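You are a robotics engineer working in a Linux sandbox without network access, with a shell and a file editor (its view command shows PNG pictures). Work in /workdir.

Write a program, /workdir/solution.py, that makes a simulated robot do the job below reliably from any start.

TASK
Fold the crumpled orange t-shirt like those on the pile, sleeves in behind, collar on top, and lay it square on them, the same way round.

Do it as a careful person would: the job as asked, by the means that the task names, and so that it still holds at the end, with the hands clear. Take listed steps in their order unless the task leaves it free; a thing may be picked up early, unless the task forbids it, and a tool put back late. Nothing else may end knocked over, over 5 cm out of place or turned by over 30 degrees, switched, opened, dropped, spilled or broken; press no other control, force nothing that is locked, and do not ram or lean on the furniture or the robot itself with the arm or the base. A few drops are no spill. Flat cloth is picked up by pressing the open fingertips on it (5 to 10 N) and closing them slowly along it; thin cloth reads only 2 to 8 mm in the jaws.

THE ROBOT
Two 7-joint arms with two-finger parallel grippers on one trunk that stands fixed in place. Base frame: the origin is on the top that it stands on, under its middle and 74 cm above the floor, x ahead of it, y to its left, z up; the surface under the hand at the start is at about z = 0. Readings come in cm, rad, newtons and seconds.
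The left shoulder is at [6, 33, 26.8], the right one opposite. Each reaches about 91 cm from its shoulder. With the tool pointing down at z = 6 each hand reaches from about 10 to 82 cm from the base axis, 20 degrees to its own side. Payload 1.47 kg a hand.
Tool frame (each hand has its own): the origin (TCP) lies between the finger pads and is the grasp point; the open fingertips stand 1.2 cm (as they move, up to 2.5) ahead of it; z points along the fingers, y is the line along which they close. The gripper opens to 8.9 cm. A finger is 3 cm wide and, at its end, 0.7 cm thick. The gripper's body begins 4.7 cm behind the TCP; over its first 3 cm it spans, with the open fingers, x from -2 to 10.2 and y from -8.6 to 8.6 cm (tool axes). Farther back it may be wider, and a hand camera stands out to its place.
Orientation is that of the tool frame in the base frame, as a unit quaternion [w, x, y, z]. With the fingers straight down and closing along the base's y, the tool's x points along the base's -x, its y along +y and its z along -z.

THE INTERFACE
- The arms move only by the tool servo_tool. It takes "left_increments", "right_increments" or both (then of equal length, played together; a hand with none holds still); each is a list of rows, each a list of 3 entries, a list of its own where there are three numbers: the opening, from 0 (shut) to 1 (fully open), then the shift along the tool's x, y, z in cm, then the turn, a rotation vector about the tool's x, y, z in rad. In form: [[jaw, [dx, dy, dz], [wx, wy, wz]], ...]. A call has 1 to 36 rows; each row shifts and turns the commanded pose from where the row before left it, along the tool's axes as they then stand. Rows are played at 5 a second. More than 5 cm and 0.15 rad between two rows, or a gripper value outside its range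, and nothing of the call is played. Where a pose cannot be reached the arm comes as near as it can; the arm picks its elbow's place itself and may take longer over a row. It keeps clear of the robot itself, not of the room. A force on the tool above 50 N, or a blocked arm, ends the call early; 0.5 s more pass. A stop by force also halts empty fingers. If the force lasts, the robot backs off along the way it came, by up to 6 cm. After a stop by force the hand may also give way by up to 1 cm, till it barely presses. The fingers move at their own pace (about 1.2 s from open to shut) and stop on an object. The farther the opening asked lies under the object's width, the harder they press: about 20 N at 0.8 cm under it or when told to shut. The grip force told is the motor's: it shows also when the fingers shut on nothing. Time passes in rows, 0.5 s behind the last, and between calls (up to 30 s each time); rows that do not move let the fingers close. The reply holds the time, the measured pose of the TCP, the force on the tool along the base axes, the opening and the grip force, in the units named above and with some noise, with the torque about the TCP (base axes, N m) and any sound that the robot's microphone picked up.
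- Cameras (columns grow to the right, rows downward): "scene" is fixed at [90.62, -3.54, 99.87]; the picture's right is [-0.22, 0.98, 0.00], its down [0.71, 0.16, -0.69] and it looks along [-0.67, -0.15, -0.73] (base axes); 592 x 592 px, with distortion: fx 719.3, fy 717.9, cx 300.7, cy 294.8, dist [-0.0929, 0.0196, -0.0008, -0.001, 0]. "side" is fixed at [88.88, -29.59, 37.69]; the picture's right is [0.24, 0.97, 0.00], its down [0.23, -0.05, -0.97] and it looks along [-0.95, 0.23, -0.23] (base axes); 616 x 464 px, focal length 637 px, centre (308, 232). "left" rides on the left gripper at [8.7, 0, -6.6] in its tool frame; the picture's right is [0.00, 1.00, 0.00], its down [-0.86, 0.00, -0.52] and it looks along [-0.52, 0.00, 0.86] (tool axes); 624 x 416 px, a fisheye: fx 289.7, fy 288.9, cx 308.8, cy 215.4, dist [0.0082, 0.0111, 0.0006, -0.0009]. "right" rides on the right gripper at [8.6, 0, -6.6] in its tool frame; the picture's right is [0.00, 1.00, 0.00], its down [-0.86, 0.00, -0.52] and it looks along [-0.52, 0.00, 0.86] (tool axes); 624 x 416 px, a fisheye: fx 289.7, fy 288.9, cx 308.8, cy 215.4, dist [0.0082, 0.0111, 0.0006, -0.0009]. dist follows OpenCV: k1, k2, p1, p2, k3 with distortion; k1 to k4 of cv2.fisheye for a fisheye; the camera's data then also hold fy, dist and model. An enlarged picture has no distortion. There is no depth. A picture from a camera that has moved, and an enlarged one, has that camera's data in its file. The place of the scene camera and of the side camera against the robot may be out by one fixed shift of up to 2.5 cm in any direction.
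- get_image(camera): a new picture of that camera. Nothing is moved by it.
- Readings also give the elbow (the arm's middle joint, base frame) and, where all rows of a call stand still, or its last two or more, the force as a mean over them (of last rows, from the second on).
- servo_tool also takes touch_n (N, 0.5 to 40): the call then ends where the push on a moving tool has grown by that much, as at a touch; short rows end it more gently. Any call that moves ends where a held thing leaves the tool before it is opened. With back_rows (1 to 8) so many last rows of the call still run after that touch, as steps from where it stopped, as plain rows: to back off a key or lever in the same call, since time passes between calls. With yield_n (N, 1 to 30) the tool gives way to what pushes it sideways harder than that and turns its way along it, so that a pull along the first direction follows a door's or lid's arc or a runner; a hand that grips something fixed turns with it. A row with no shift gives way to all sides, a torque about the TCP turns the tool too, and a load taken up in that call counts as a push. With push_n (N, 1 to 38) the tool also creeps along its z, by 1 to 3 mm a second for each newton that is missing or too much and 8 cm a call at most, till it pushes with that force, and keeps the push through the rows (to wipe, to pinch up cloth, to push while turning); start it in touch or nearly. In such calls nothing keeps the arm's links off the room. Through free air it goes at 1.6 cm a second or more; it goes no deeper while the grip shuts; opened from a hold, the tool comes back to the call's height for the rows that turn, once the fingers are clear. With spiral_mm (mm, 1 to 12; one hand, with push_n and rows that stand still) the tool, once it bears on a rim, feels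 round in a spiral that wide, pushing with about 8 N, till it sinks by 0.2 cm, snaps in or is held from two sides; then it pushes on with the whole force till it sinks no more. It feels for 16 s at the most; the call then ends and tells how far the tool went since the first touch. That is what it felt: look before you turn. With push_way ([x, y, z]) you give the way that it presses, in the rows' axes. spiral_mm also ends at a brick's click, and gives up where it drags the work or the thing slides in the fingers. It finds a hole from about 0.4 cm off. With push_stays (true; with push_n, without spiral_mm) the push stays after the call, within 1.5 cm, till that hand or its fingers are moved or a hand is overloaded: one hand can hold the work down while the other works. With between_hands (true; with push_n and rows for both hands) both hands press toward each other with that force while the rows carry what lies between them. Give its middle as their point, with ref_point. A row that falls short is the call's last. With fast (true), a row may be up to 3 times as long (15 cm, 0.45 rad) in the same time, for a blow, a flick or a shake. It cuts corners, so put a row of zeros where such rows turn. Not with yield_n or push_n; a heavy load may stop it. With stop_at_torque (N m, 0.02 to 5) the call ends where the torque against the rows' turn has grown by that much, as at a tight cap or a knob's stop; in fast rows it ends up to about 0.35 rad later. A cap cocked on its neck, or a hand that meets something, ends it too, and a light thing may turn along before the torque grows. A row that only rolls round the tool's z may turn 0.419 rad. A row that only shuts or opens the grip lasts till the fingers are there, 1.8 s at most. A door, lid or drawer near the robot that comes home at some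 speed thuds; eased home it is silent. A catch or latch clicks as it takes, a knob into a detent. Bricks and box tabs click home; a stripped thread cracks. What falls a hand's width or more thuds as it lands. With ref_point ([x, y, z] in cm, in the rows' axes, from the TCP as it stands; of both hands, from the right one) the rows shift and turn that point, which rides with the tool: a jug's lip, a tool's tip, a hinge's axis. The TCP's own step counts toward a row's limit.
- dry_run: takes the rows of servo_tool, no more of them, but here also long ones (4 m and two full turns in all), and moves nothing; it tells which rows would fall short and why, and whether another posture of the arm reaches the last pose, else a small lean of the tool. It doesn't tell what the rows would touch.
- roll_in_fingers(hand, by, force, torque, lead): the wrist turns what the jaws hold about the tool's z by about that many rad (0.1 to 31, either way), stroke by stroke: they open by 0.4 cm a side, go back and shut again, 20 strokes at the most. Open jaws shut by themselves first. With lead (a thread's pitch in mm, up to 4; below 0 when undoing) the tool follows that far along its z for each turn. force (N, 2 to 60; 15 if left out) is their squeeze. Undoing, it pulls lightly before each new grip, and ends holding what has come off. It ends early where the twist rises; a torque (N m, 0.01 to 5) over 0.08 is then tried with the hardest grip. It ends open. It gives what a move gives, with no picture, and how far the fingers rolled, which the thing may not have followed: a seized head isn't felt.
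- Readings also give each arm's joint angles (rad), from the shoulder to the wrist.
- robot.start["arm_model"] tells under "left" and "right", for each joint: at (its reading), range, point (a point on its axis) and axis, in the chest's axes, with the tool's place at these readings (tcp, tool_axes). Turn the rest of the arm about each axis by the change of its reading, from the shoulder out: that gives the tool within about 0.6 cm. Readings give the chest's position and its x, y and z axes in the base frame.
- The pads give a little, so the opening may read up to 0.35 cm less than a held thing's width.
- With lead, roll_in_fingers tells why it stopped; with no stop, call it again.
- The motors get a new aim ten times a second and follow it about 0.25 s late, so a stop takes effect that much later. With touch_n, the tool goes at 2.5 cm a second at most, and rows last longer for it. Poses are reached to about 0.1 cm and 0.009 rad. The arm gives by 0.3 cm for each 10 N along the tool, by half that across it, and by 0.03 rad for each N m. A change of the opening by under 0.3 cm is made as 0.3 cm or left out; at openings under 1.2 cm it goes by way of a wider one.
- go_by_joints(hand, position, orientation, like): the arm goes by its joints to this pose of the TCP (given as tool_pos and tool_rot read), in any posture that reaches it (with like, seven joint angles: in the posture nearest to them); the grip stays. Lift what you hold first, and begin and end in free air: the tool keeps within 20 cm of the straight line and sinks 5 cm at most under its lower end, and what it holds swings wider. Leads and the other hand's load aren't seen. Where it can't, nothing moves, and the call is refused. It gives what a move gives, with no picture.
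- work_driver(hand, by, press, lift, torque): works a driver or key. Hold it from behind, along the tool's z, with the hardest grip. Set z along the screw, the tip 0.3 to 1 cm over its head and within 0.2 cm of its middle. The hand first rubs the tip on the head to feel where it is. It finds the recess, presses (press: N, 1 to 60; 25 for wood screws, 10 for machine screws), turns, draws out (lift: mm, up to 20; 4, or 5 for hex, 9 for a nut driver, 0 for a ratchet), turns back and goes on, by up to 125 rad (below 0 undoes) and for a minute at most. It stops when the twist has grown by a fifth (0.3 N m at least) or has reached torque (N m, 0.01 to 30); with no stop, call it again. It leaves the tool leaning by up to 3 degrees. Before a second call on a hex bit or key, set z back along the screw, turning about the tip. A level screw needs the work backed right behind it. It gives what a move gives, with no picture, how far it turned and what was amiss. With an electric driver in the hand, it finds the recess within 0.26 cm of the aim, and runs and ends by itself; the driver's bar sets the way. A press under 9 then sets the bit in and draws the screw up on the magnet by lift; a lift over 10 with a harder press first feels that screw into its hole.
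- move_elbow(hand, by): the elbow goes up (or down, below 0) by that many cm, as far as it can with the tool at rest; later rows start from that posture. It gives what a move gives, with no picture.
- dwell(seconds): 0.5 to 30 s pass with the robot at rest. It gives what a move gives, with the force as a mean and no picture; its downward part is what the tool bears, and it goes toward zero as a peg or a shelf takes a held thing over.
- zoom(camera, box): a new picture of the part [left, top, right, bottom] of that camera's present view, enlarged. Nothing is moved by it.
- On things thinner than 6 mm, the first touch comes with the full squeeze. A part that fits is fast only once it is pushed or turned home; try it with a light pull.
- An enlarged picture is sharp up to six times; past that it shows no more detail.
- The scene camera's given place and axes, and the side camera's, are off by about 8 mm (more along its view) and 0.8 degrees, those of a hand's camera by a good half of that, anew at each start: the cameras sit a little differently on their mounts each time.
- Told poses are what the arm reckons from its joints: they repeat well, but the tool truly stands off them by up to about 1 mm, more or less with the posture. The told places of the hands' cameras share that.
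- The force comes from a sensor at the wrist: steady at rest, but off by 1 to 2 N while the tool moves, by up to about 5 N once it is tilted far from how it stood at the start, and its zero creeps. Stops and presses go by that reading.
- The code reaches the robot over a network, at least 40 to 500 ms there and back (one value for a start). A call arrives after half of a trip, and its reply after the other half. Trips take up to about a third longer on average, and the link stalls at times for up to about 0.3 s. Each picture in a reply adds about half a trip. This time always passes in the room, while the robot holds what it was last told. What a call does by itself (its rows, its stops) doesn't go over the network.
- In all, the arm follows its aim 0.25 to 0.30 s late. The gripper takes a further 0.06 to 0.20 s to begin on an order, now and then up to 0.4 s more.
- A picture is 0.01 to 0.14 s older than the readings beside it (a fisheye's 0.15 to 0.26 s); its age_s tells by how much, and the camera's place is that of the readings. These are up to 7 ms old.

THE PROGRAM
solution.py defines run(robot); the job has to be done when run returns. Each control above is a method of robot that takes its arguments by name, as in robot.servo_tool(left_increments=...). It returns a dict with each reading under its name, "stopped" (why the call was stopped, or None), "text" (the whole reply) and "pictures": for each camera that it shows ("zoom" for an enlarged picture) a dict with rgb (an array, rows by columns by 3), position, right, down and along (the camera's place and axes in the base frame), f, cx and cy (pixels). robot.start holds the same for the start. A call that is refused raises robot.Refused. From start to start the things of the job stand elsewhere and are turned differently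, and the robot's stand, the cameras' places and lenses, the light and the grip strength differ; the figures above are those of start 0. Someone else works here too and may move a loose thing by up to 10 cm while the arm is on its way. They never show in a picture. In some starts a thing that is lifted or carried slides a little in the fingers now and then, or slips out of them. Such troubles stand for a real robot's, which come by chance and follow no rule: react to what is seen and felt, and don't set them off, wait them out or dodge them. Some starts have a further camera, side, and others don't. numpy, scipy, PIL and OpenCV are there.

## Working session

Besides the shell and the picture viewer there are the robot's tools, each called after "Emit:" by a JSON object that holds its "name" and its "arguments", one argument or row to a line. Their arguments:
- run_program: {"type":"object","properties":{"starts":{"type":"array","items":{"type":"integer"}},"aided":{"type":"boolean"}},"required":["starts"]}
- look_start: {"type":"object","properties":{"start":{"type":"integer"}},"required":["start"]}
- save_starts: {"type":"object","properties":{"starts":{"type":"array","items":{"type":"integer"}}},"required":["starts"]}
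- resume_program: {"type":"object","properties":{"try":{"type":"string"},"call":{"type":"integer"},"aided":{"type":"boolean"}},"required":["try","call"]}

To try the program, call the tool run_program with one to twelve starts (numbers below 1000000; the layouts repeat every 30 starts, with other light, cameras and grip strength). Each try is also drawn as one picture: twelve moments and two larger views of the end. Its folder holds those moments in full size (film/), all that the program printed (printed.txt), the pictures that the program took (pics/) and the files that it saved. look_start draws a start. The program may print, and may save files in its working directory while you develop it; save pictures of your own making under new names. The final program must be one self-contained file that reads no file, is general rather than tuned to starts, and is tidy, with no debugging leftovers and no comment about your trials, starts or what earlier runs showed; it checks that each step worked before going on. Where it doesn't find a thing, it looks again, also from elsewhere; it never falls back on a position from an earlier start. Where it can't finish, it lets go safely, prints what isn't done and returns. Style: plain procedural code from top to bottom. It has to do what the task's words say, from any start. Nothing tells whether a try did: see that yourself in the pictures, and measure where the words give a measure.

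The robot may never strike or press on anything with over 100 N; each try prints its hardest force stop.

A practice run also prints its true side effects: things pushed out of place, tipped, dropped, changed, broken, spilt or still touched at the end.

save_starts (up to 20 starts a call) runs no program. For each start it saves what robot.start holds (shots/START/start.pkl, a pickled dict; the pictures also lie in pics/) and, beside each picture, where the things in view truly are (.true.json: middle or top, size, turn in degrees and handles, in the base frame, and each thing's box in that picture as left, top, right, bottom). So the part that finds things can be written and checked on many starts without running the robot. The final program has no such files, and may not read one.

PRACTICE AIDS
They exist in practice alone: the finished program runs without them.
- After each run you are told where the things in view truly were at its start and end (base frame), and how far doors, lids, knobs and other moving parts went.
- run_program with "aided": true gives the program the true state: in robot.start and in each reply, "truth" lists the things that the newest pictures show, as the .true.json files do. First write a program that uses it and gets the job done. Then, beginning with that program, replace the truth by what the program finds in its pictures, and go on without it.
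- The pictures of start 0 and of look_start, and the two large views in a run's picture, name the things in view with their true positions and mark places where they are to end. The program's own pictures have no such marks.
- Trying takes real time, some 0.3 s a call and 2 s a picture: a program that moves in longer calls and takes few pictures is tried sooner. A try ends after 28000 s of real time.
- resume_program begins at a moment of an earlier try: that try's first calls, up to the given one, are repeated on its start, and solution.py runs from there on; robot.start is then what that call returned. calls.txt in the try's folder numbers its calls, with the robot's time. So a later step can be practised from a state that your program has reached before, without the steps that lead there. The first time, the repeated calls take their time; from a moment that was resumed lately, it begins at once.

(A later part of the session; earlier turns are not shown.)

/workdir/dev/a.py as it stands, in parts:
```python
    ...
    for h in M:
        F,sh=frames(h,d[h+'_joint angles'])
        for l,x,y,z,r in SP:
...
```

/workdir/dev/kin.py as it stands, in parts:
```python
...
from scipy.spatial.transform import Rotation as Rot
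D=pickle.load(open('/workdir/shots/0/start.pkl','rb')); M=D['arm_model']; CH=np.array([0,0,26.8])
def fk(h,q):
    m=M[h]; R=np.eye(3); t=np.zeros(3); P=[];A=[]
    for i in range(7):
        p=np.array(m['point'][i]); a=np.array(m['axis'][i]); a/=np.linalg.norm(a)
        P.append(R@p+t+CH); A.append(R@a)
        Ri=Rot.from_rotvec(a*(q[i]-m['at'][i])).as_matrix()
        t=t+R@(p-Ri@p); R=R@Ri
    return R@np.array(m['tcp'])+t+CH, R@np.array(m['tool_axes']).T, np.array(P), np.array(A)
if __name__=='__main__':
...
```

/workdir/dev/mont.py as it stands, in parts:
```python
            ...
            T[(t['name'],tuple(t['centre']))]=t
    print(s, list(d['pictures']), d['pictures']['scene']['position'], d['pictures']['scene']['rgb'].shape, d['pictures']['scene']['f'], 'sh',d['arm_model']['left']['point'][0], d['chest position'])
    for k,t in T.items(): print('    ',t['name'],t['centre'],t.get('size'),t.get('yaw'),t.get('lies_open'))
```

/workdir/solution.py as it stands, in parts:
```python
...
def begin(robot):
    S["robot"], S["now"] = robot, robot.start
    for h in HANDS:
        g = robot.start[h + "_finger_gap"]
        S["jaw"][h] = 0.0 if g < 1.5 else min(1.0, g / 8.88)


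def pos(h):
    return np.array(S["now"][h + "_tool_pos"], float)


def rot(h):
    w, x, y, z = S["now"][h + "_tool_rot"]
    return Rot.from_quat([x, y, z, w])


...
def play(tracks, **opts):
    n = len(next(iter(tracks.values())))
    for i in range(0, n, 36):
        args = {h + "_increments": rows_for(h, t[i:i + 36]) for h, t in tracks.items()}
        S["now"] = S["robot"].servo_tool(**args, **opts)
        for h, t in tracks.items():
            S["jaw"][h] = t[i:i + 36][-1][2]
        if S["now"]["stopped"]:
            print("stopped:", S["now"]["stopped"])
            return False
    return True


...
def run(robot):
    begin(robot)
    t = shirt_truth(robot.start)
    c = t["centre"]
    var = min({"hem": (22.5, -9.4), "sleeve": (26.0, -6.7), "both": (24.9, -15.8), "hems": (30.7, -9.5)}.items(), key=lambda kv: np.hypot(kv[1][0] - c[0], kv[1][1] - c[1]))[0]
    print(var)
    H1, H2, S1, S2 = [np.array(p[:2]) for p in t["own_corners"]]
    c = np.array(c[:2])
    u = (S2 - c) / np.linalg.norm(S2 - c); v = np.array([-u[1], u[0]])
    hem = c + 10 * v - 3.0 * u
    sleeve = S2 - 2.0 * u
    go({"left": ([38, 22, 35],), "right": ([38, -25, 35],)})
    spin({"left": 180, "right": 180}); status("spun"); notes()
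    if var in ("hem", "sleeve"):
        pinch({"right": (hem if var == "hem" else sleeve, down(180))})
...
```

View /workdir/dev/a.png

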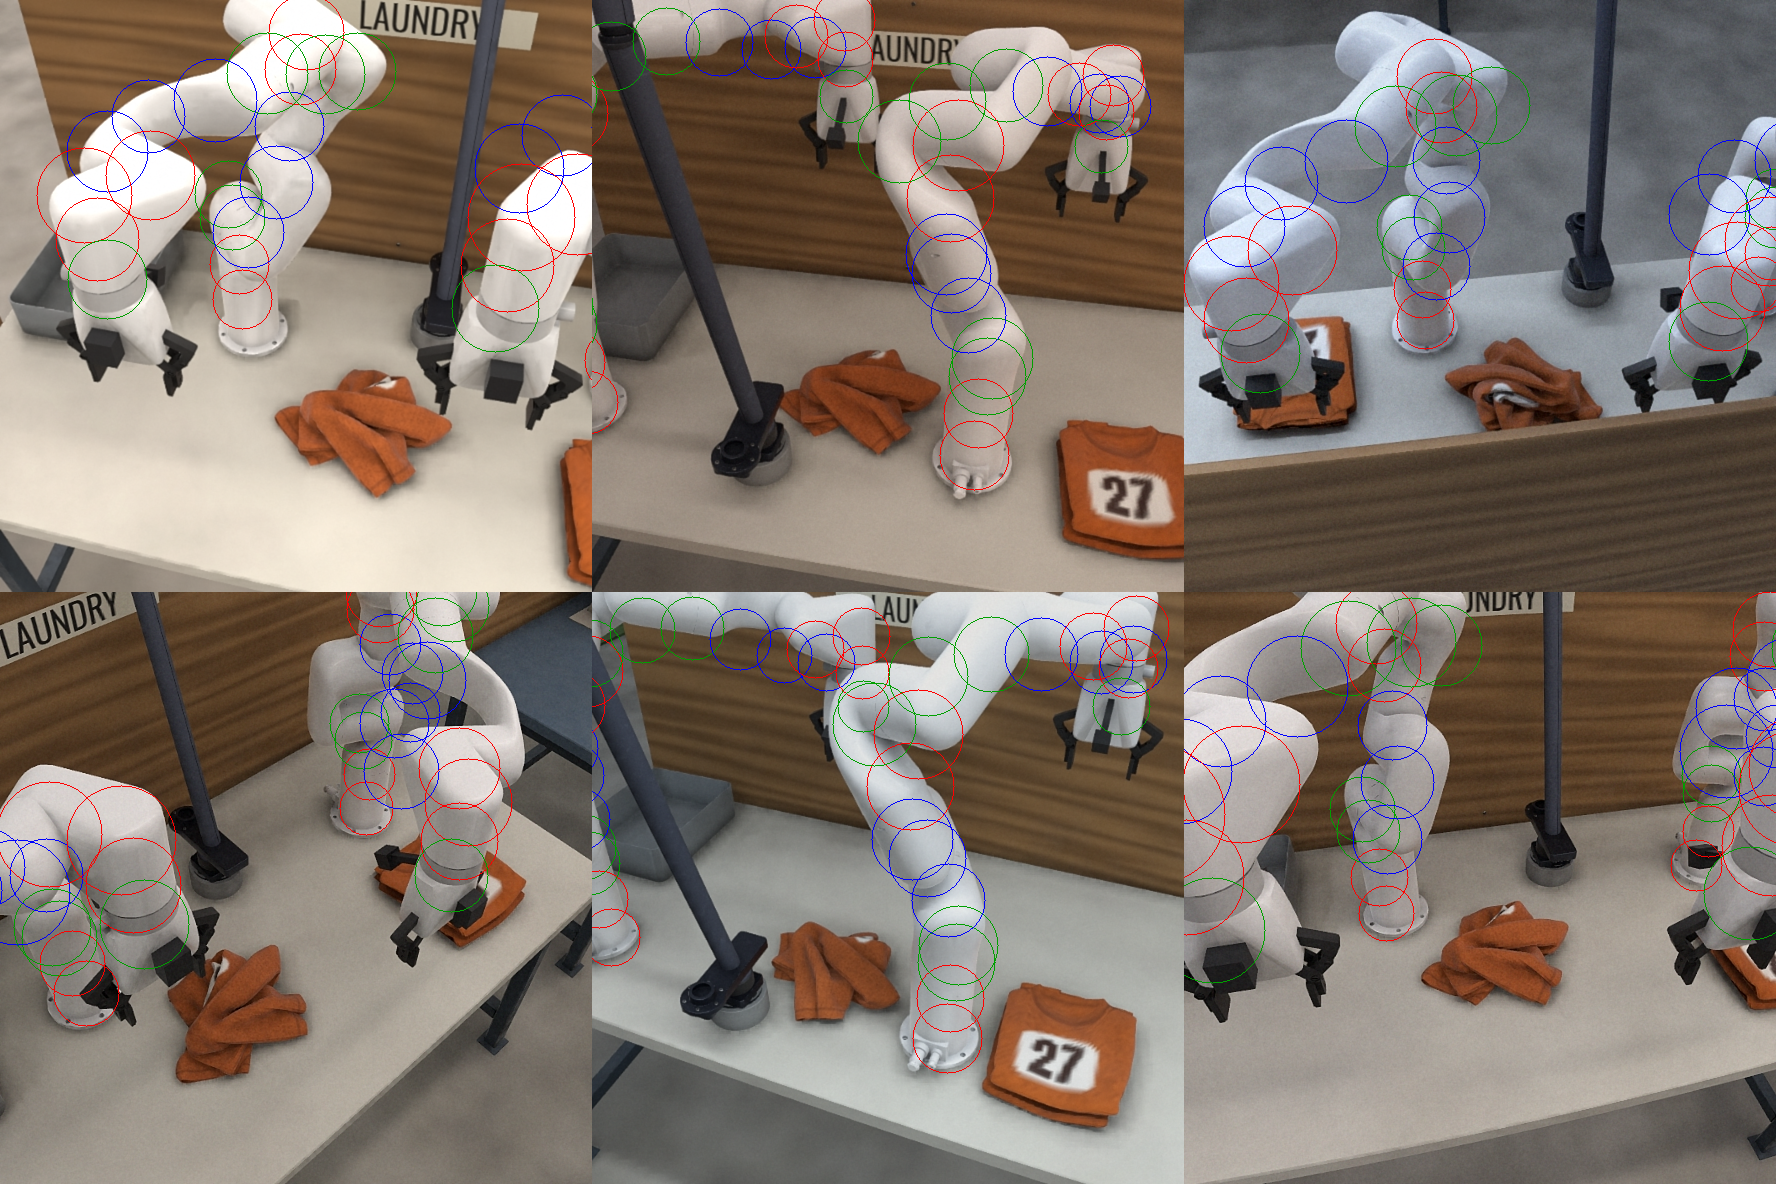

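```bash
cd /workdir; cat > dev/p1_motion.py <<'E'
import numpy as np
import cv2
from scipy import ndimage
from scipy.spatial.transform import Rotation as Rot

# A pose is [x, y, z, yaw, lean x, lean y, jaw] in cm and degrees. With no lean the fingers point
# straight down; the lean is the way that the wrist tips over. Yaw is not wrapped.
HANDS = ("left", "right")
SIDE = {"left": 1, "right": -1}
FINGERS_DOWN = np.diag([-1.0, 1.0, -1.0])
# Balls that cover an arm which stands straight up: link, place from the shoulder, radius.
ARM_BALLS = np.array([
    (0, 0, 0, -24, 6), (0, 0, 0, -18, 4.8), (0, 0, 0, -12, 4.8), (1, 0, -1, -5, 5), (1, 0, -2, 0, 5),
    (2, 0, 8, 0, 5), (2, 0, 8, 8, 5), (2, 0, 2, 13, 5), (3, 0, 0, 19, 5), (3, 3, -4, 25, 5),
    (3, 5.2, -5, 29.3, 5), (4, 5.2, 5, 29.3, 5), (4, 2, 7, 35, 5), (4, -2.5, 7, 40, 4.5),
    (4, -2.5, 0, 42, 4.8), (5, -2.5, -1, 49, 4.6), (5, -2.5, -5, 56, 4), (5, -2.5, -6.5, 63.6, 4.2),
    (6, -2.5, 1, 63.6, 4.6), (6, -10.1, 0, 62, 4.6), (6, -10.1, 0, 68, 4.4)])
# Balls that cover a gripper, in the tool frame: place, shift along y when fully open, radius.
HAND_BALLS = np.array([
    (0, 0, -14, 0, 4.5), (0, 2.5, -9, 0, 4), (0, -2.5, -9, 0, 4), (-4.5, 0, -9, 0, 2.6), (5, 0, -10, 0, 2),
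    (8.7, 0, -7.5, 0, 2.4), (0, 3, -4, 3.8, 1.8), (0, -3, -4, -3.8, 1.8), (0, 0.5, 0, 4.4, 1.5),
    (0, -0.5, 0, -4.4, 1.5)])
RADII = np.r_[ARM_BALLS[:, 4], HAND_BALLS[:, 4]]
MAST = np.array([(0, 0, 1, 4.8), (1, 0, 9, 4), (-5, 0, 9, 3.5)] + [(-0.1 * z, 0, z, 2.5) for z in range(14, 95, 4)])

W = {}  # what is known at present: the robot, its last readings, the room


def learn_arms(start):
    """Works out each arm's joint axes in the posture where all joints read zero."""
    W["arm"] = {}
    for hand in HANDS:
        model = start["arm_model"][hand]
        axes = np.array(model["axis"], float)
        arm = {"axes": axes / np.linalg.norm(axes, axis=1, keepdims=True), "range": np.array(model["range"]),
               "points": np.array(model["point"]) + start["chest position"]}
        turns, shifts = link_frames(arm, -np.array(model["at"])[None])
        turns, shifts = turns[0], shifts[0]
        arm["points"] = np.einsum("kij,kj->ki", turns[:7], arm["points"]) + shifts[:7]
        arm["axes"] = np.einsum("kij,kj->ki", turns[:7], arm["axes"])
        arm["tcp"] = turns[7] @ (np.array(model["tcp"]) + start["chest position"]) + shifts[7]
        arm["tool"] = turns[7] @ np.array(model["tool_axes"]).T
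        W["arm"][hand] = arm


def link_frames(arm, q):
    """The turn and shift of every link for each row of joint angles."""
    turns, shifts = [np.tile(np.eye(3), (len(q), 1, 1))], [np.zeros((len(q), 3))]
    for k in range(7):
        cross = np.cross(np.eye(3), arm["axes"][k])
        angle = q[:, k, None, None]
        turn = np.eye(3) + np.sin(angle) * cross + (1 - np.cos(angle)) * (cross @ cross)
        shifts.append(shifts[-1] + np.einsum("nij,nj->ni", turns[-1], arm["points"][k] - turn @ arm["points"][k]))
        turns.append(turns[-1] @ turn)
    return np.stack(turns, 1), np.stack(shifts, 1)


def orientation(poses):
    poses = np.atleast_2d(poses)
    lean = np.radians(np.c_[-poses[:, 5], poses[:, 4], np.zeros(len(poses))])
    return Rot.from_rotvec(lean) * Rot.from_euler("z", poses[:, 3], degrees=True) * Rot.from_matrix(FINGERS_DOWN)


def tool_turn(hand):
    return Rot.from_quat(np.roll(W["now"][hand + "_tool_rot"], -1))


def joints(hand):
    return np.array(W["now"][hand + "_joint angles"], float)


def foot(hand):
    return W["arm"][hand]["points"][0, :2]


def pose_of(hand):
    """The measured pose, with the yaw counted on as far as the last joint is wound."""
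    place, turn = np.array(W["now"][hand + "_tool_pos"], float), tool_turn(hand)
    up = turn.apply([0, 0, -1])
    lean = up[:2] / max(np.hypot(*up[:2]), 1e-9) * np.degrees(np.arccos(np.clip(up[2], -1, 1)))
    across = Rot.from_rotvec(np.radians([lean[1], -lean[0], 0])).apply(turn.apply([0, 1, 0]))
    yaw = np.degrees(np.arctan2(-across[0], across[1]))
    reach = place[:2] + 25 * up[:2] - foot(hand)
    wound = np.degrees(np.arctan2(reach[1], reach[0]) + SIDE[hand] * joints(hand)[6]) + 180
    return np.r_[place, yaw + 360 * round((wound - yaw) / 360), lean, W["jaw"][hand]]


def follow(hand, q, paths):
    """Joint angles along each path as the servo picks them, and how far it misses each pose."""
    arm, q = W["arm"][hand], np.tile(q, (len(paths), 1))
    angles, misses = [], []
    for poses in paths.transpose(1, 0, 2):
        aim = orientation(poses).as_matrix()
        for _ in range(3):
            turns, shifts = link_frames(arm, q)
            tcp = turns[:, 7] @ arm["tcp"] + shifts[:, 7]
            axes = np.einsum("nkij,kj->nki", turns[:, :7], arm["axes"])
            points = np.einsum("nkij,kj->nki", turns[:, :7], arm["points"]) + shifts[:, :7]
            twist = Rot.from_matrix(aim @ (turns[:, 7] @ arm["tool"]).transpose(0, 2, 1)).as_rotvec()
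            error = np.c_[(poses[:, :3] - tcp) / 100, twist]
            jacobian = np.concatenate([np.cross(axes, tcp[:, None] - points) / 100, axes], 2)
            gram = jacobian.transpose(0, 2, 1) @ jacobian + 1e-4 * np.eye(6)
            q = q + np.clip(jacobian @ np.linalg.solve(gram, error[..., None]), -0.5, 0.5)[..., 0]
        angles.append(q)
        misses.append(100 * np.linalg.norm(error[:, :3], axis=1))
    return np.stack(angles, 1), np.stack(misses, 1)


def balls(hand, q, jaw):
    """The centres of the balls that cover arm and gripper, for each row of joint angles."""
    arm = W["arm"][hand]
    turns, shifts = link_frames(arm, q)
    link = np.r_[ARM_BALLS[:, 0], np.full(len(HAND_BALLS), 7)].astype(int)
    local = HAND_BALLS[:, :3] + jaw[:, None, None] * np.outer(HAND_BALLS[:, 3], [0, 1, 0])
    rest = np.concatenate([np.tile(ARM_BALLS[:, 1:4] + arm["points"][0], (len(q), 1, 1)),
                           local @ arm["tool"].T + arm["tcp"]], 1)
    return np.einsum("nkij,nkj->nki", turns[:, link], rest) + shifts[:, link]


def gaps(a, a_radii, b, b_radii):
    """The least gap between two sets of balls."""
    squares = (a * a).sum(-1)[..., :, None] + (b * b).sum(-1)[..., None, :] - 2 * a @ np.swapaxes(b, -1, -2)
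    return (np.sqrt(np.maximum(squares, 0)) - a_radii[:, None] - b_radii).min((-1, -2))


def room_for(hand, paths):
    """For each path: the balls along it and the room, in cm, that it leaves to limits and obstacles."""
    q, miss = follow(hand, joints(hand), paths)
    c = balls(hand, q.reshape(-1, 7), paths[..., 6].ravel()).reshape(*q.shape[:2], -1, 3)
    low, high = W["arm"][hand]["range"].T
    rooms = {
        "reach": 4 - 10 * miss,
        "joints": 25 * np.minimum(q - low, high - q).min(-1),
        "self": np.minimum(gaps(c[..., 16:, :], RADII[16:], c[..., :8, :], RADII[:8]),
                           gaps(c[..., 21:, :], RADII[21:], c[..., 8:15, :], RADII[8:15])),
        "mast": gaps(c[..., 5:, :], RADII[5:], MAST[:, :3], MAST[:, 3]),
        "walls": np.minimum(c[..., 0] - RADII - W["walls"][0], W["walls"][1] - c[..., 0] - RADII).min(-1),
        "table": 2 * (c[..., 5:-2, 2] - RADII[5:-2]).min(-1),
        "things": gaps(c[..., 5:-2, :], RADII[5:-2], W["things"][:, :3], W["things"][:, 3]) + 1}
    W["why"] = {k: v for k, v in rooms.items()}  #DEV
    return c, np.min(list(rooms.values()), 0).min(1)


def spread(hand, routes, counts):
    """Fills in the poses between the corners of each route, from where the hand stands."""
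    corners = np.concatenate([np.tile(pose_of(hand), (len(routes), 1, 1)), routes], 1)
    return np.concatenate([a[:, None] + (b - a)[:, None] * (np.arange(1, n + 1) / n)[:, None]
                           for a, b, n in zip(corners.transpose(1, 0, 2), routes.transpose(1, 0, 2), counts)], 1)


def leg_rows(routes, step, turn):
    """How many rows each leg of the routes takes at so many cm and degrees a row."""
    counts = 1
    for hand, options in routes.items():
        legs = np.diff(np.concatenate([np.tile(pose_of(hand), (len(options), 1, 1)), options], 1), axis=1)
        need = np.maximum(np.linalg.norm(legs[..., :3], axis=-1) / step, np.linalg.norm(legs[..., 3:6], axis=-1) / turn)
        counts = np.maximum(counts, np.ceil(need.max(0)).astype(int))
    return counts


def choose(options):
    """Picks a route for each hand from its list of (route, cost). Gives the routes, their room and their score."""
    routes = {hand: np.array([route for route, _ in options[hand]], float) for hand in HANDS}
    counts = leg_rows(routes, 7, 30)
    centres, rooms, costs, best = {}, {}, {}, {}
    why = {}  #DEV
    for hand in HANDS:
        c, room = room_for(hand, spread(hand, routes[hand], counts))
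        cost = np.array([cost for _, cost in options[hand]], float)
        best[hand] = np.argsort(cost - np.minimum(room, 3))[:14]
        centres[hand], rooms[hand], costs[hand] = c[best[hand]], room[best[hand]], cost[best[hand]]
        why[hand] = W["why"]  #DEV
    apart = np.array([gaps(c, RADII, centres["right"], RADII).min(1) for c in centres["left"]]) - 1
    room = np.minimum(apart, np.minimum.outer(rooms["left"], rooms["right"]))
    score = np.minimum(room, 3) + 2 * np.minimum(room - 1, 0) - np.add.outer(costs["left"], costs["right"])
    picks = np.unravel_index(score.argmax(), score.shape)
    W["explain"] = "apart %.1f " % apart[picks] + " ".join("%s:%s" % (h[0], ",".join("%s %.1f@%d" % (k, v[best[h][i]].min(), np.searchsorted(np.cumsum(counts), v[best[h][i]].argmin() + 1)) for k, v in why[h].items() if v[best[h][i]].min() < 2.5)) for h, i in zip(HANDS, picks))  #DEV
    return {hand: routes[hand][best[hand][i]] for hand, i in zip(HANDS, picks)}, room[picks], score[picks]


def move(routes, step=4.8, turn=8.0, rows=1, **options):
    """Plays the hands' routes together, at least `rows` rows to a leg. False if the robot stopped short."""
    routes = {hand: np.array(route, float).reshape(1, -1, 7) for hand, route in routes.items()}
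    counts = np.maximum(leg_rows(routes, step, turn), rows)
    paths = {hand: spread(hand, route, counts)[0] for hand, route in routes.items()}
    for first in range(0, counts.sum(), 36):
        increments = {}
        for hand, path in paths.items():
            part = path[first:first + 36]
            turns = Rot.concatenate([tool_turn(hand), orientation(part)])
            shifts = turns[:-1].inv().apply(np.diff(np.vstack([pose_of(hand)[:3], part[:, :3]]), axis=0))
            twists = (turns[:-1].inv() * turns[1:]).as_rotvec()
            shifts[0] *= min(1, 4.95 / max(np.linalg.norm(shifts[0]), 1e-9)) if step < 5 else 1
            twists[0] *= min(1, 0.149 / max(np.linalg.norm(twists[0]), 1e-9)) if turn < 9 else 1
            increments[hand + "_increments"] = [[float(np.clip(jaw, 0, 1)), s.tolist(), t.tolist()]
                                                for jaw, s, t in zip(part[:, 6], shifts, twists)]
            W["jaw"][hand] = float(part[-1, 6])
        W["now"] = W["robot"].servo_tool(**increments, **options)
        note_reply(paths)  #DEV
        if W["now"]["stopped"] or "out of reach" in W["now"]["text"]:
            return False
    return True


def changed(pose, **parts):
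    """A copy of the pose with some of xy, z, yaw, lean and jaw replaced."""
    pose = np.array(pose, float)
    for name, where in (("xy", slice(0, 2)), ("z", 2), ("yaw", 3), ("lean", slice(4, 6)), ("jaw", 6)):
        if name in parts:
            pose[where] = parts[name]
    return pose


def heading(degrees):
    return np.array([np.cos(np.radians(degrees)), np.sin(np.radians(degrees))])


def bearing(vector):
    return np.degrees(np.arctan2(vector[1], vector[0]))


def unit(vector):
    return np.asarray(vector, float) / max(np.linalg.norm(vector), 1e-9)


def normal(vector):
    return np.array([-vector[1], vector[0]])
E
cat > dev/p0_dev.py <<'E'
import time as _time, pickle as _pickle
_T0 = _time.time()
def log(*a):
    with open("log.txt", "a") as f:
        print("[%5.1f %4.0f]" % (W["now"]["time"], _time.time() - _T0), *a, file=f)
def note_reply(paths=None):
    n = W["now"]
    log("   ", *["%s %s g%.2f F%s" % (h[0], np.round(pose_of(h)[:6], 1).tolist(), n[h + "_finger_gap"], n[h + "_ft_force"]) for h in (paths or HANDS)])
    for l in n["text"].split("\n"):
        if "reach" in l or "stopp" in l or "sound" in l or "heard" in l:
            log("    !!", l)
def truth():
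    for t in W.get("truth") or []:
        if t["name"] == "orange t-shirt":
            return t
def keep(name, image):
    W["kept"] = W.get("kept", 0) + 1
    cv2.imwrite("v%02d_%s.png" % (W["kept"], name), image[:, :, ::-1] if image.ndim == 3 else image)
def start_id(robot):
    ids = IDS
    p = np.array(robot.start["left_tool_pos"] + robot.start["right_tool_pos"])
    return int(np.argmin(np.linalg.norm(np.array(ids) - p, axis=1)))
E
python3 - <<'E'
import pickle
ids=[]
for s in range(30):
    d=pickle.load(open(f'shots/{s}/start.pkl','rb')); ids.append(d['left_tool_pos']+d['right_tool_pos'])
open('dev/p0_dev.py','a').write("IDS = %s\n"%ids)
E
cat > dev/p2_view.py <<'E'


CELL = 0.25  # cm to a cell of the map of the table; rows run along x, columns along y
MAP_FROM = np.array([-25.0, -80.0])
MAP_SHAPE = (400, 600)
LOOK = {"left": np.array([37, 15, 46, 0, 14, 0, 1.0]), "right": np.array([37, -15, 46, 360, 14, 0, 1.0])}
PARK = {"left": np.array([38, 42, 36, 40, 0, 0, 1.0]), "right": np.array([38, -42, 36, 320, 0, 0, 1.0])}


def take_picture(camera):
    reply = W["robot"].get_image(camera=camera)
    W["truth"] = reply.get("truth")  #DEV
    return reply["pictures"][camera]


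def project(picture, points):
    """Pixel places of points in a hand camera's picture or in an enlarged one."""
    offset = np.asarray(points, float) - picture["position"]
    x, y, z = offset @ picture["right"], offset @ picture["down"], offset @ picture["along"]
    if picture.get("model") == "fisheye":
        radius = np.hypot(x, y) + 1e-9
        angle = np.arctan2(radius, z)
        scale = angle * np.polyval(np.r_[picture["dist"][::-1], 1], angle ** 2) / radius
    else:
        scale = 1 / np.maximum(z, 1e-3)
    return np.stack([picture["cx"] + picture["f"] * x * scale,
                     picture["cy"] + picture.get("fy", picture["f"]) * y * scale], -1)


def to_place(cells):
    return MAP_FROM + CELL * np.asarray(cells, float)


def to_cell(places):
    return (np.asarray(places, float) - MAP_FROM) / CELL


def top_view(picture, height):
    """The picture as a map of the level at that height."""
    places = to_place(np.indices(MAP_SHAPE).transpose(1, 2, 0))
    pixels = project(picture, np.dstack([places, np.full(MAP_SHAPE, height)])).astype(np.float32)
    return cv2.remap(np.ascontiguousarray(picture["rgb"]), pixels[..., 0], pixels[..., 1], cv2.INTER_LINEAR)


def orange(view):
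    red, green, blue = cv2.GaussianBlur(view, (0, 0), 0.8).astype(float).transpose(2, 0, 1) + 1
    return (green < 0.6 * red) & (blue < 0.45 * red) & (red > 30)
E
cat > dev/e3.py <<'E'


def tip_reach(jaw):
    return 2.5 - 1.3 * jaw ** 3


def begin(robot):
    W.update(robot=robot, now=robot.start, truth=robot.start.get("truth"), walls=[-18, 200], things=np.array([[200, 0, 0, 1.0]]))
    W["jaw"] = {h: 0.0 if robot.start[h + "_finger_gap"] < 1.5 else min(1.0, robot.start[h + "_finger_gap"] / 8.88) for h in HANDS}
    learn_arms(robot.start)


def go_look(first=False):
    if first:
        move({h: changed(pose_of(h), xy=(36, 15 if h == "left" else min(-15, pose_of(h)[1])), z=36) for h in HANDS})
        move({"right": changed(pose_of("right"), xy=(36, -25), yaw=pose_of("right")[3])})
        move({"right": changed(pose_of("right"), yaw=360)}, turn=24, step=14, fast=True)
        move(LOOK)
    else:
        up = {h: changed(pose_of(h), z=max(pose_of(h)[2], 18)) for h in HANDS}
        opts = {h: [([up[h], mid, LOOK[h]], 0.2 * i) for i, mid in enumerate([(up[h] + LOOK[h]) / 2, changed((up[h] + LOOK[h]) / 2, xy=(36, 20 * SIDE[h])), changed(up[h], xy=(36, 20 * SIDE[h]), z=30), changed(LOOK[h], xy=(36, 35 * SIDE[h]), z=30, lean=0)])] for h in HANDS}
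        r, room, _ = choose(opts); log("back", round(room, 1), W["explain"])
        move(r, turn=16, step=9, fast=True)
    for h in HANDS:
        like = [0.45, 0.0, 0.0, 1.4, 0, 2.0, -2.7]
        q = orientation(LOOK[h]).as_quat()[0]
        if np.abs(joints(h)[2]) > 0.25:
            W["now"] = W["robot"].go_by_joints(hand=h, position=LOOK[h][:3].tolist(), orientation=np.roll(q, 1).tolist(), like=like)
    log("look", joints("left"), joints("right"))


def look(name):
    views = [top_view(take_picture(h), 0.8) for h in HANDS]
    keep(name, np.hstack([v[80:340, 80:480] for v in views]))
    log(name, truth())
    m = orange(views[0]) & orange(views[1])
    m[:90] = False
    lab, n = ndimage.label(ndimage.binary_fill_holes(m))
    c = to_cell(truth()["centre"][:2])
    sizes = ndimage.sum(m, lab, range(1, n + 1)); cs = np.array(ndimage.center_of_mass(m, lab, range(1, n + 1)))
    k = np.argmin(np.linalg.norm(cs - c, axis=1) + 1000 * (sizes < 500))
    return to_place(np.argwhere(lab == k + 1))


def pinch_options(hand, xy, across, jaw=0.5):
    out = []
    for yaw in (across - 90) % 180 + np.array([-180, 0, 180, 360]):
        want = bearing(xy - foot(hand)) + 180
        if abs(yaw - want) > 175:
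            continue
        for tilt in (0, 20, -15, 35):
            lean = tilt * heading(yaw)
            out.append((np.r_[xy, tip_reach(jaw) * np.cos(np.radians(tilt)) + 1.5 * np.sin(np.radians(abs(tilt))) + 1.0, yaw, lean, jaw], abs(tilt) / 30))
    return out


def above(pose, by=9):
    return changed(pose, z=pose[2] + by)


def shut(hands, press=7):
    move({h: pose_of(h) for h in hands}, rows=2, push_n=press)
    move({h: changed(pose_of(h), jaw=0) for h in hands}, rows=3, push_n=press)


def hang1(xy, across):
    best = None
    for h in HANDS:
        s = SIDE[h]; other = HANDS[s > 0]
        y0, y1 = (-36, 17) if h == "right" else (15, -38)
        opts = []
        for p, cost in pinch_options(h, xy, across):
            for lean in (15, 35):
                for x in (34, 38):
                    top = changed(p, xy=(x, y0), z=59, lean=lean * unit(foot(h) - [x, y0]), jaw=0)
                    end = changed(p, xy=(33, y1), z=4.5, lean=0, jaw=0)
                    opts.append(([changed(above(p, 22), xy=(p[:2] + [34, 0]) / 2), above(p), p, changed(above(p, 14), jaw=0), top, changed((top + end) / 2, z=27), end], cost))
        r, room, score = choose({h: opts, other: [([changed(PARK[other], xy=(36, 45 * -s))] * 7, 0)]})
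        log(h, round(room, 1), W["explain"])
        if best is None or score > best[0]:
            best = score, h, r
    _, h, r = best
    move({k: r[k][:2] for k in HANDS}, turn=16, step=9, fast=True)
    move({h: r[h][2]})
    shut([h])
    move({h: r[h][3:]})
    move({h: [changed(pose_of(h), jaw=0.5), changed(above(pose_of(h), 8), jaw=0.5)]}, rows=2)


def hang2(points, acrosses, width, z=50, x0=46, x1=20, yc=-6, name="hang"):
    best = None
    for order in ((0, 1), (1, 0)):
        opts = {}
        for h, i in zip(HANDS, order):
            opts[h] = []
            for p, cost in pinch_options(h, points[i], acrosses[i]):
                turn = (90 - bearing(points[order[0]] - points[order[1]]) + 180) % 360 - 180
                for lean in (0, 15):
                    for endlean in (0, 25, 40):
                        top = changed(p, xy=(x0, yc + SIDE[h] * width / 2), z=z, yaw=p[3] + turn, lean=(-lean, 0), jaw=0)
                        end = changed(top, xy=(x1, top[1]), z=4.5, lean=(endlean, 0))
                        opts[h].append(([changed(above(p, 22), xy=(p[:2] + [34, 15 * SIDE[h]]) / 2), above(p), p, changed(above(p, 14), jaw=0), top, end], cost + endlean / 60))
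        r, room, score = choose(opts)
        log(order, round(room, 1), W["explain"])
        if best is None or score > best[0]:
            best = score, r, room
    _, r, room = best
    if room < -1.5:
        log("no room"); return False
    move({k: r[k][:2] for k in HANDS}, turn=16, step=9, fast=True)
    move({k: r[k][2] for k in HANDS})
    shut(HANDS)
    move({k: r[k][3:5] for k in HANDS})
    top = {k: r[k][4] for k in HANDS}
    move({k: changed(top[k], xy=(x0, top[k][1] + 9 * SIDE[k])) for k in HANDS}, step=0.5, touch_n=3)
    p = take_picture("scene"); log("stretched", truth())
    y = {k: pose_of(k)[1] - 0.7 * SIDE[k] for k in HANDS}
    move({k: [changed(r[k][4], xy=(x0, y[k]), z=z - 10), changed(r[k][5], xy=(x1, y[k]))] for k in HANDS})
    move({h: [changed(pose_of(h), jaw=0.5), changed(above(pose_of(h), 8), jaw=0.5)] for h in HANDS}, rows=2)
    return True


def inset(cloth, way, by=2.5):
    """The place `by` inside the cloth's farthest point along the way."""
    tip = cloth[np.argmax(cloth @ way)]
    near = cloth[np.linalg.norm(cloth - tip, axis=1) < 5]
    inward = unit(near.mean(0) - tip)
    return tip + by * inward, bearing(inward)


def ends(cloth):
    hull = cv2.convexHull(cloth.astype(np.float32))[:, 0]
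    d = np.linalg.norm(hull[:, None] - hull, axis=2)
    i, j = np.unravel_index(d.argmax(), d.shape)
    way = unit(hull[i] - hull[j])
    return inset(cloth, way), inset(cloth, -way)


def own(cloth, k):
    tip = np.array(truth()["own_corners"][k][:2])
    near = cloth[np.linalg.norm(cloth - tip, axis=1) < 5]
    inward = unit(near.mean(0) - tip)
    return tip + 2.0 * inward, bearing(inward)


def run(robot):
    begin(robot)
    sid = start_id(robot)
    var = {0: "hem_hems", 2: "hem_hems", 3: "slv_ends", 7: "slv_ends", 8: "slv_slvs", 27: "slv_slvs", 10: "hem_ends", 21: "hem_ends", 6: "top_ends", 19: "top_ends", 23: "slv_hem_hems", 20: "slv_ends"}[sid]
    if sid in (6, 19, 20):
        W["walls"] = [-100, 63]
    go_look(True)
    cloth = look("heap")
    t = truth(); c = np.array(t["centre"][:2]); u = unit(np.array(t["own_corners"][3][:2]) - c)
    if var.startswith("hem"):
        hang1(c + 10 * normal(u) - 3 * u, bearing(u))
    elif var.startswith("slv"):
        hang1(c + 12.5 * u, bearing(u))
    else:
        hang1(c, 90)
    go_look(); cloth = look("one")
    if var == "top_ends":
        a, b = ends(cloth)
        far = a if abs(a[0][1] - 17) > abs(b[0][1] - 17) else b
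        hang1(*far); go_look(); cloth = look("two")
    if var == "slv_hem_hems":
        hang1(*own(cloth, 1)); go_look(); cloth = look("two")
    if var.endswith("ends"):
        a, b = ends(cloth); w = 42
    elif var.endswith("hems"):
        a, b = own(cloth, 0), own(cloth, 1); w = 22
    else:
        a, b = own(cloth, 2), own(cloth, 3); w = 42
    if hang2((a[0], b[0]), (a[1], b[1]), w, x0=48 if sid in (6, 19, 20) else 54, x1=22 if w > 30 else 16):
        go_look(); cloth = look("laid")
    print(var)
E
cat dev/p1_motion.py dev/p0_dev.py dev/p2_view.py dev/e3.py > solution.py
cat > dev/fake.py <<'E'
"""Kinematic stand-in for the robot, to shake out errors before a real try."""
import pickle, sys, json, os, numpy as np
from scipy.spatial.transform import Rotation as Rot
class Fake:
    class Refused(Exception): pass
    def __init__(s,G,sid):
        s.G=G; s.start=pickle.load(open(f'/workdir/shots/{sid}/start.pkl','rb'))
        s.start['truth']=json.load(open(f'/workdir/shots/{sid}/pics/000_scene.true.json'))['things']; s.now=dict(s.start); s.pics=None
    def servo_tool(s,**k):
        G=s.G; n=dict(s.now)
        for h in G['HANDS']:
            rows=k.get(h+'_increments')
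            if not rows: continue
            assert len(rows)<=36
            p=np.array(n[h+'_tool_pos'],float); r=Rot.from_quat(np.roll(n[h+'_tool_rot'],-1)); path=[]
            for j,d,w in rows:
                f=3 if k.get('fast') else 1
                assert np.linalg.norm(d)<=5*f and np.linalg.norm(w)<=0.15*f+1e-9 and 0<=j<=1,(d,w,j)
                p=p+r.apply(d); r=r*Rot.from_rotvec(w)
                up=r.apply([0,0,-1]); lean=up[:2]/max(np.hypot(*up[:2]),1e-9)*np.degrees(np.arccos(np.clip(up[2],-1,1)))
                a=Rot.from_rotvec(np.radians([lean[1],-lean[0],0])).apply(r.apply([0,1,0]))
                path.append(np.r_[p,np.degrees(np.arctan2(-a[0],a[1])),lean,j])
            q,miss=G['follow'](h,np.array(n[h+'_joint angles']),np.array(path)[None])
            n[h+'_joint angles']=q[0,-1].tolist(); n[h+'_tool_pos']=p.tolist(); n[h+'_tool_rot']=np.roll(r.as_quat(),1).tolist(); n[h+'_finger_gap']=max(0.35,8.88*j); T=len(rows)*0.2+0.7
        n['time']+=T; n['text']=''; s.now=n; return n
    def go_by_joints(s,hand,position,orientation,like):
        G=s.G; n=dict(s.now); q,_=G['follow'](hand,np.array(like,float),np.tile(G['LOOK'][hand],(1,4,1))); n[hand+'_joint angles']=q[0,-1].tolist(); s.now=n; return n
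    def get_image(s,camera):
        return dict(s.now,pictures=s.pics or s.start['pictures'],truth=s.start['truth'])
def load(path='/workdir/solution.py'):
    G={}; exec(compile(open(path).read(),path,'exec'),G); return G
E
mkdir -p /tmp/f && cd /tmp/f && rm -f * && cat > t.py <<'E'
import sys; sys.path.insert(0,'/workdir/dev')
from fake import *
for sid in (0,3,19,20):
    G=load(); r=Fake(G,sid)
    c=np.array(r.start['truth'][0]['centre'][:2])
    def look(name):
        X,Y=np.meshgrid(np.arange(28,40,.5),np.arange(-33,19,.5))
        if name!='heap': r.start['truth'][0]['own_corners']=[[33,18,0],[38,-8,0],[30,-32,0],[33,18,0]]
        return np.c_[X.ravel(),Y.ravel()]
    G['look']=look; G['run'](r)
E
time python3 t.py; grep -v "\]  " log.txt
```

```text
hem_hems
slv_ends
top_ends
slv_ends
[  7.6    0] look [ 0.50921871 -0.11102498 -0.05835511  1.46121679  0.10974527  2.0093298
 -2.65376063] [ 0.44703625 -0.11064803 -0.00267625  1.46080081  0.11485386  2.01022841
 -2.65972137]
[  7.6    0] left -28.3 apart 1.9 l:reach -28.3@6,walls 1.5@4 r:
[  7.6    0] right 3.0 apart 15.5 l: r:
[ 23.0    0] back 3.8 apart 10.1 l: r:
[ 26.3    0] look [ 0.51274289 -0.11104994 -0.0615086   1.46122647  0.10945945  2.00928836
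 -2.65342772] [ 0.44703625 -0.11064803 -0.00267625  1.46080081  0.11485386  2.01022841
 -2.65972137]
[ 26.3    1] (0, 1) 2.9 apart 3.7 l: r:
[ 26.3    1] (1, 0) -7.3 apart -7.3 l: r:reach 1.4@4,joints -1.0@5,self 1.2@5,mast -6.2@2,walls -2.2@5
[ 39.5    1] stretched {'name': 'orange t-shirt', 'centre': [22.5, -9.4, 2.6], 'corners': [[21.6, 3.9, 3.0], [11.1, -13.1, 0.3], [24.1, -24.3, 0.8], [34.9, -5.8, 0.6]], 'top_z': 8.0, 'own_corners': [[33, 18, 0], [38, -8, 0], [30, -32, 0], [33, 18, 0]], 'lies_open': 0.21, 'neck': [18.6, -13.3, 0.2], 'box': [274, 369, 452, 498]}
[ 44.5    1] back -2.1 apart 11.8 l:walls 0.0@0 r:walls -2.1@0
[ 47.0    1] look [ 0.61589186 -0.11235086 -0.15370386  1.4615264   0.10100823  2.00809975
 -2.64358637] [ 0.58207567 -0.11169565 -0.12348935  1.46123252  0.1039093   2.00862332
 -2.64694553]
[  8.0    0] look [ 0.4346168  -0.11052621  0.00833704  1.45962383  0.1159623   2.0115968
 -2.66064942] [ 4.47179710e-01 -1.10628118e-01 -2.56695202e-03  1.45987536e+00
  1.14848621e-01  2.01111962e+00 -2.65924994e+00]
[  8.0    0] left -27.8 apart 3.5 l:reach -27.8@6 r:
[  8.0    0] right 3.5 apart 17.2 l: r:
[ 23.0    0] back 3.9 apart 10.2 l: r:
[ 26.3    0] look [ 0.43680755 -0.11052583  0.00637604  1.45963048  0.11578588  2.01156978
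 -2.66044342] [ 4.47179710e-01 -1.10628118e-01 -2.56695202e-03  1.45987536e+00
  1.14848621e-01  2.01111962e+00 -2.65924994e+00]
[ 26.3    1] (0, 1) 3.5 apart 13.1 l: r:
[ 26.3    1] (1, 0) -4.6 apart -4.6 l:joints 1.4@4 r:
[ 41.3    1] stretched {'name': 'orange t-shirt', 'centre': [26.0, -6.7, 2.6], 'corners': [[23.5, 6.5, 3.0], [15.1, -11.7, 0.3], [29.4, -21.2, 0.8], [37.9, -1.6, 0.6]], 'top_z': 8.0, 'own_corners': [[33, 18, 0], [38, -8, 0], [30, -32, 0], [33, 18, 0]], 'lies_open': 0.2, 'neck': [22.6, -11.0, 0.2], 'box': [264, 370, 473, 520]}
[ 46.1    1] back 3.9 apart 11.8 l: r:
[ 49.8    1] look [ 0.47253732 -0.11059402 -0.02560582  1.45975126  0.11290679  2.01112852
 -2.65708289] [ 0.53726851 -0.11111259 -0.08318863  1.46014927  0.10756603  2.01003623
 -2.65075725]
[  8.4    0] look [ 0.62556221 -0.1131482  -0.16243684  1.46248297  0.10011808  2.00782627
 -2.64295045] [ 0.71261758 -0.11477551 -0.23923255  1.4617894   0.09320506  2.00722649
 -2.6335494 ]
[  8.4    0] left -28.3 apart 3.5 l:reach -28.3@6 r:
[  8.4    0] right 3.7 apart 15.4 l: r:
[ 24.0    0] back 4.0 apart 10.0 l: r:
[ 27.3    0] look [ 0.63168834 -0.11326629 -0.16789819  1.46249903  0.09960523  2.00775833
 -2.64235236] [ 4.47342652e-01 -1.10955714e-01 -2.39440962e-03  1.46100125e+00
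  1.15134353e-01  2.01027456e+00 -2.65910087e+00]
[ 27.3    1] left -28.5 apart 3.5 l:reach -28.5@6 r:
[ 27.3    1] right 2.5 apart 15.0 l: r:joints 2.5@2
[ 40.9    1] back 3.9 apart 11.8 l: r:
[ 43.0    1] look [ 0.65005024 -0.11364682 -0.18425897  1.46255117  0.09806125  2.00755394
 -2.640552  ] [ 4.47342652e-01 -1.10955714e-01 -2.39440962e-03  1.46100125e+00
  1.15134353e-01  2.01027456e+00 -2.65910087e+00]
[ 43.0    1] (0, 1) 2.7 apart 12.5 l: r:
[ 43.0    1] (1, 0) -7.0 apart -6.4 l:joints -7.0@4 r:
[ 57.8    1] stretched {'name': 'orange t-shirt', 'centre': [14.7, -5.6, 2.6], 'corners': [[15.9, -18.9, 2.9], [26.0, -1.6, 0.3], [12.8, 9.3, 0.8], [2.4, -9.4, 0.6]], 'top_z': 8.0, 'own_corners': [[33, 18, 0], [38, -8, 0], [30, -32, 0], [33, 18, 0]], 'lies_open': 0.2, 'neck': [18.6, -1.6, 0.2], 'box': [199, 396, 393, 599]}
[ 62.6    1] back 3.8 apart 11.8 l: r:
[ 66.3    1] look [ 0.44694324 -0.11138422 -0.00282348  1.46195568  0.11476714  2.0099288
 -2.66003232] [ 0.45144862 -0.11096071 -0.00606952  1.46101481  0.11480257  2.01022349
 -2.65871428]
[  8.4    0] look [ 0.42120565 -0.11039314  0.02020982  1.45994332  0.11690626  2.01118737
 -2.66219647] [ 0.44695985 -0.11053488 -0.00277443  1.46020801  0.11492172  2.01078021
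 -2.65965337]
[  8.4    0] left -28.4 apart 1.7 l:reach -28.4@6 r:
[  8.4    0] right 3.4 apart 14.8 l: r:
[ 22.2    0] back 4.0 apart 11.8 l: r:
[ 24.3    0] look [ 0.42616873 -0.11038689  0.01576545  1.45995973  0.11650721  2.01112493
 -2.66173145] [ 0.44695985 -0.11053488 -0.00277443  1.46020801  0.11492172  2.01078021
 -2.65965337]
[ 24.3    1] (0, 1) 2.7 apart 12.5 l: r:
[ 24.3    1] (1, 0) -4.5 apart -4.5 l: r:
[ 39.1    1] stretched {'name': 'orange t-shirt', 'centre': [24.1, -18.0, 2.6], 'corners': [[24.2, -31.4, 3.0], [35.8, -15.1, 0.3], [23.6, -3.1, 0.8], [11.5, -20.8, 0.6]], 'top_z': 8.0, 'own_corners': [[33, 18, 0], [38, -8, 0], [30, -32, 0], [33, 18, 0]], 'lies_open': 0.2, 'neck': [28.3, -14.4, 0.2], 'box': [217, 350, 371, 475]}
[ 43.9    1] back 3.8 apart 11.8 l: r:
[ 47.6    1] look [ 0.70882473 -0.11409301 -0.23677784  1.46078628  0.09330447  2.00787482
 -2.63469309] [ 0.45108869 -0.11054034 -0.00647099  1.46022194  0.11458881  2.01072899
 -2.65926573]
real	0m4.920s
user	0m4.843s
sys	0m0.192s
```

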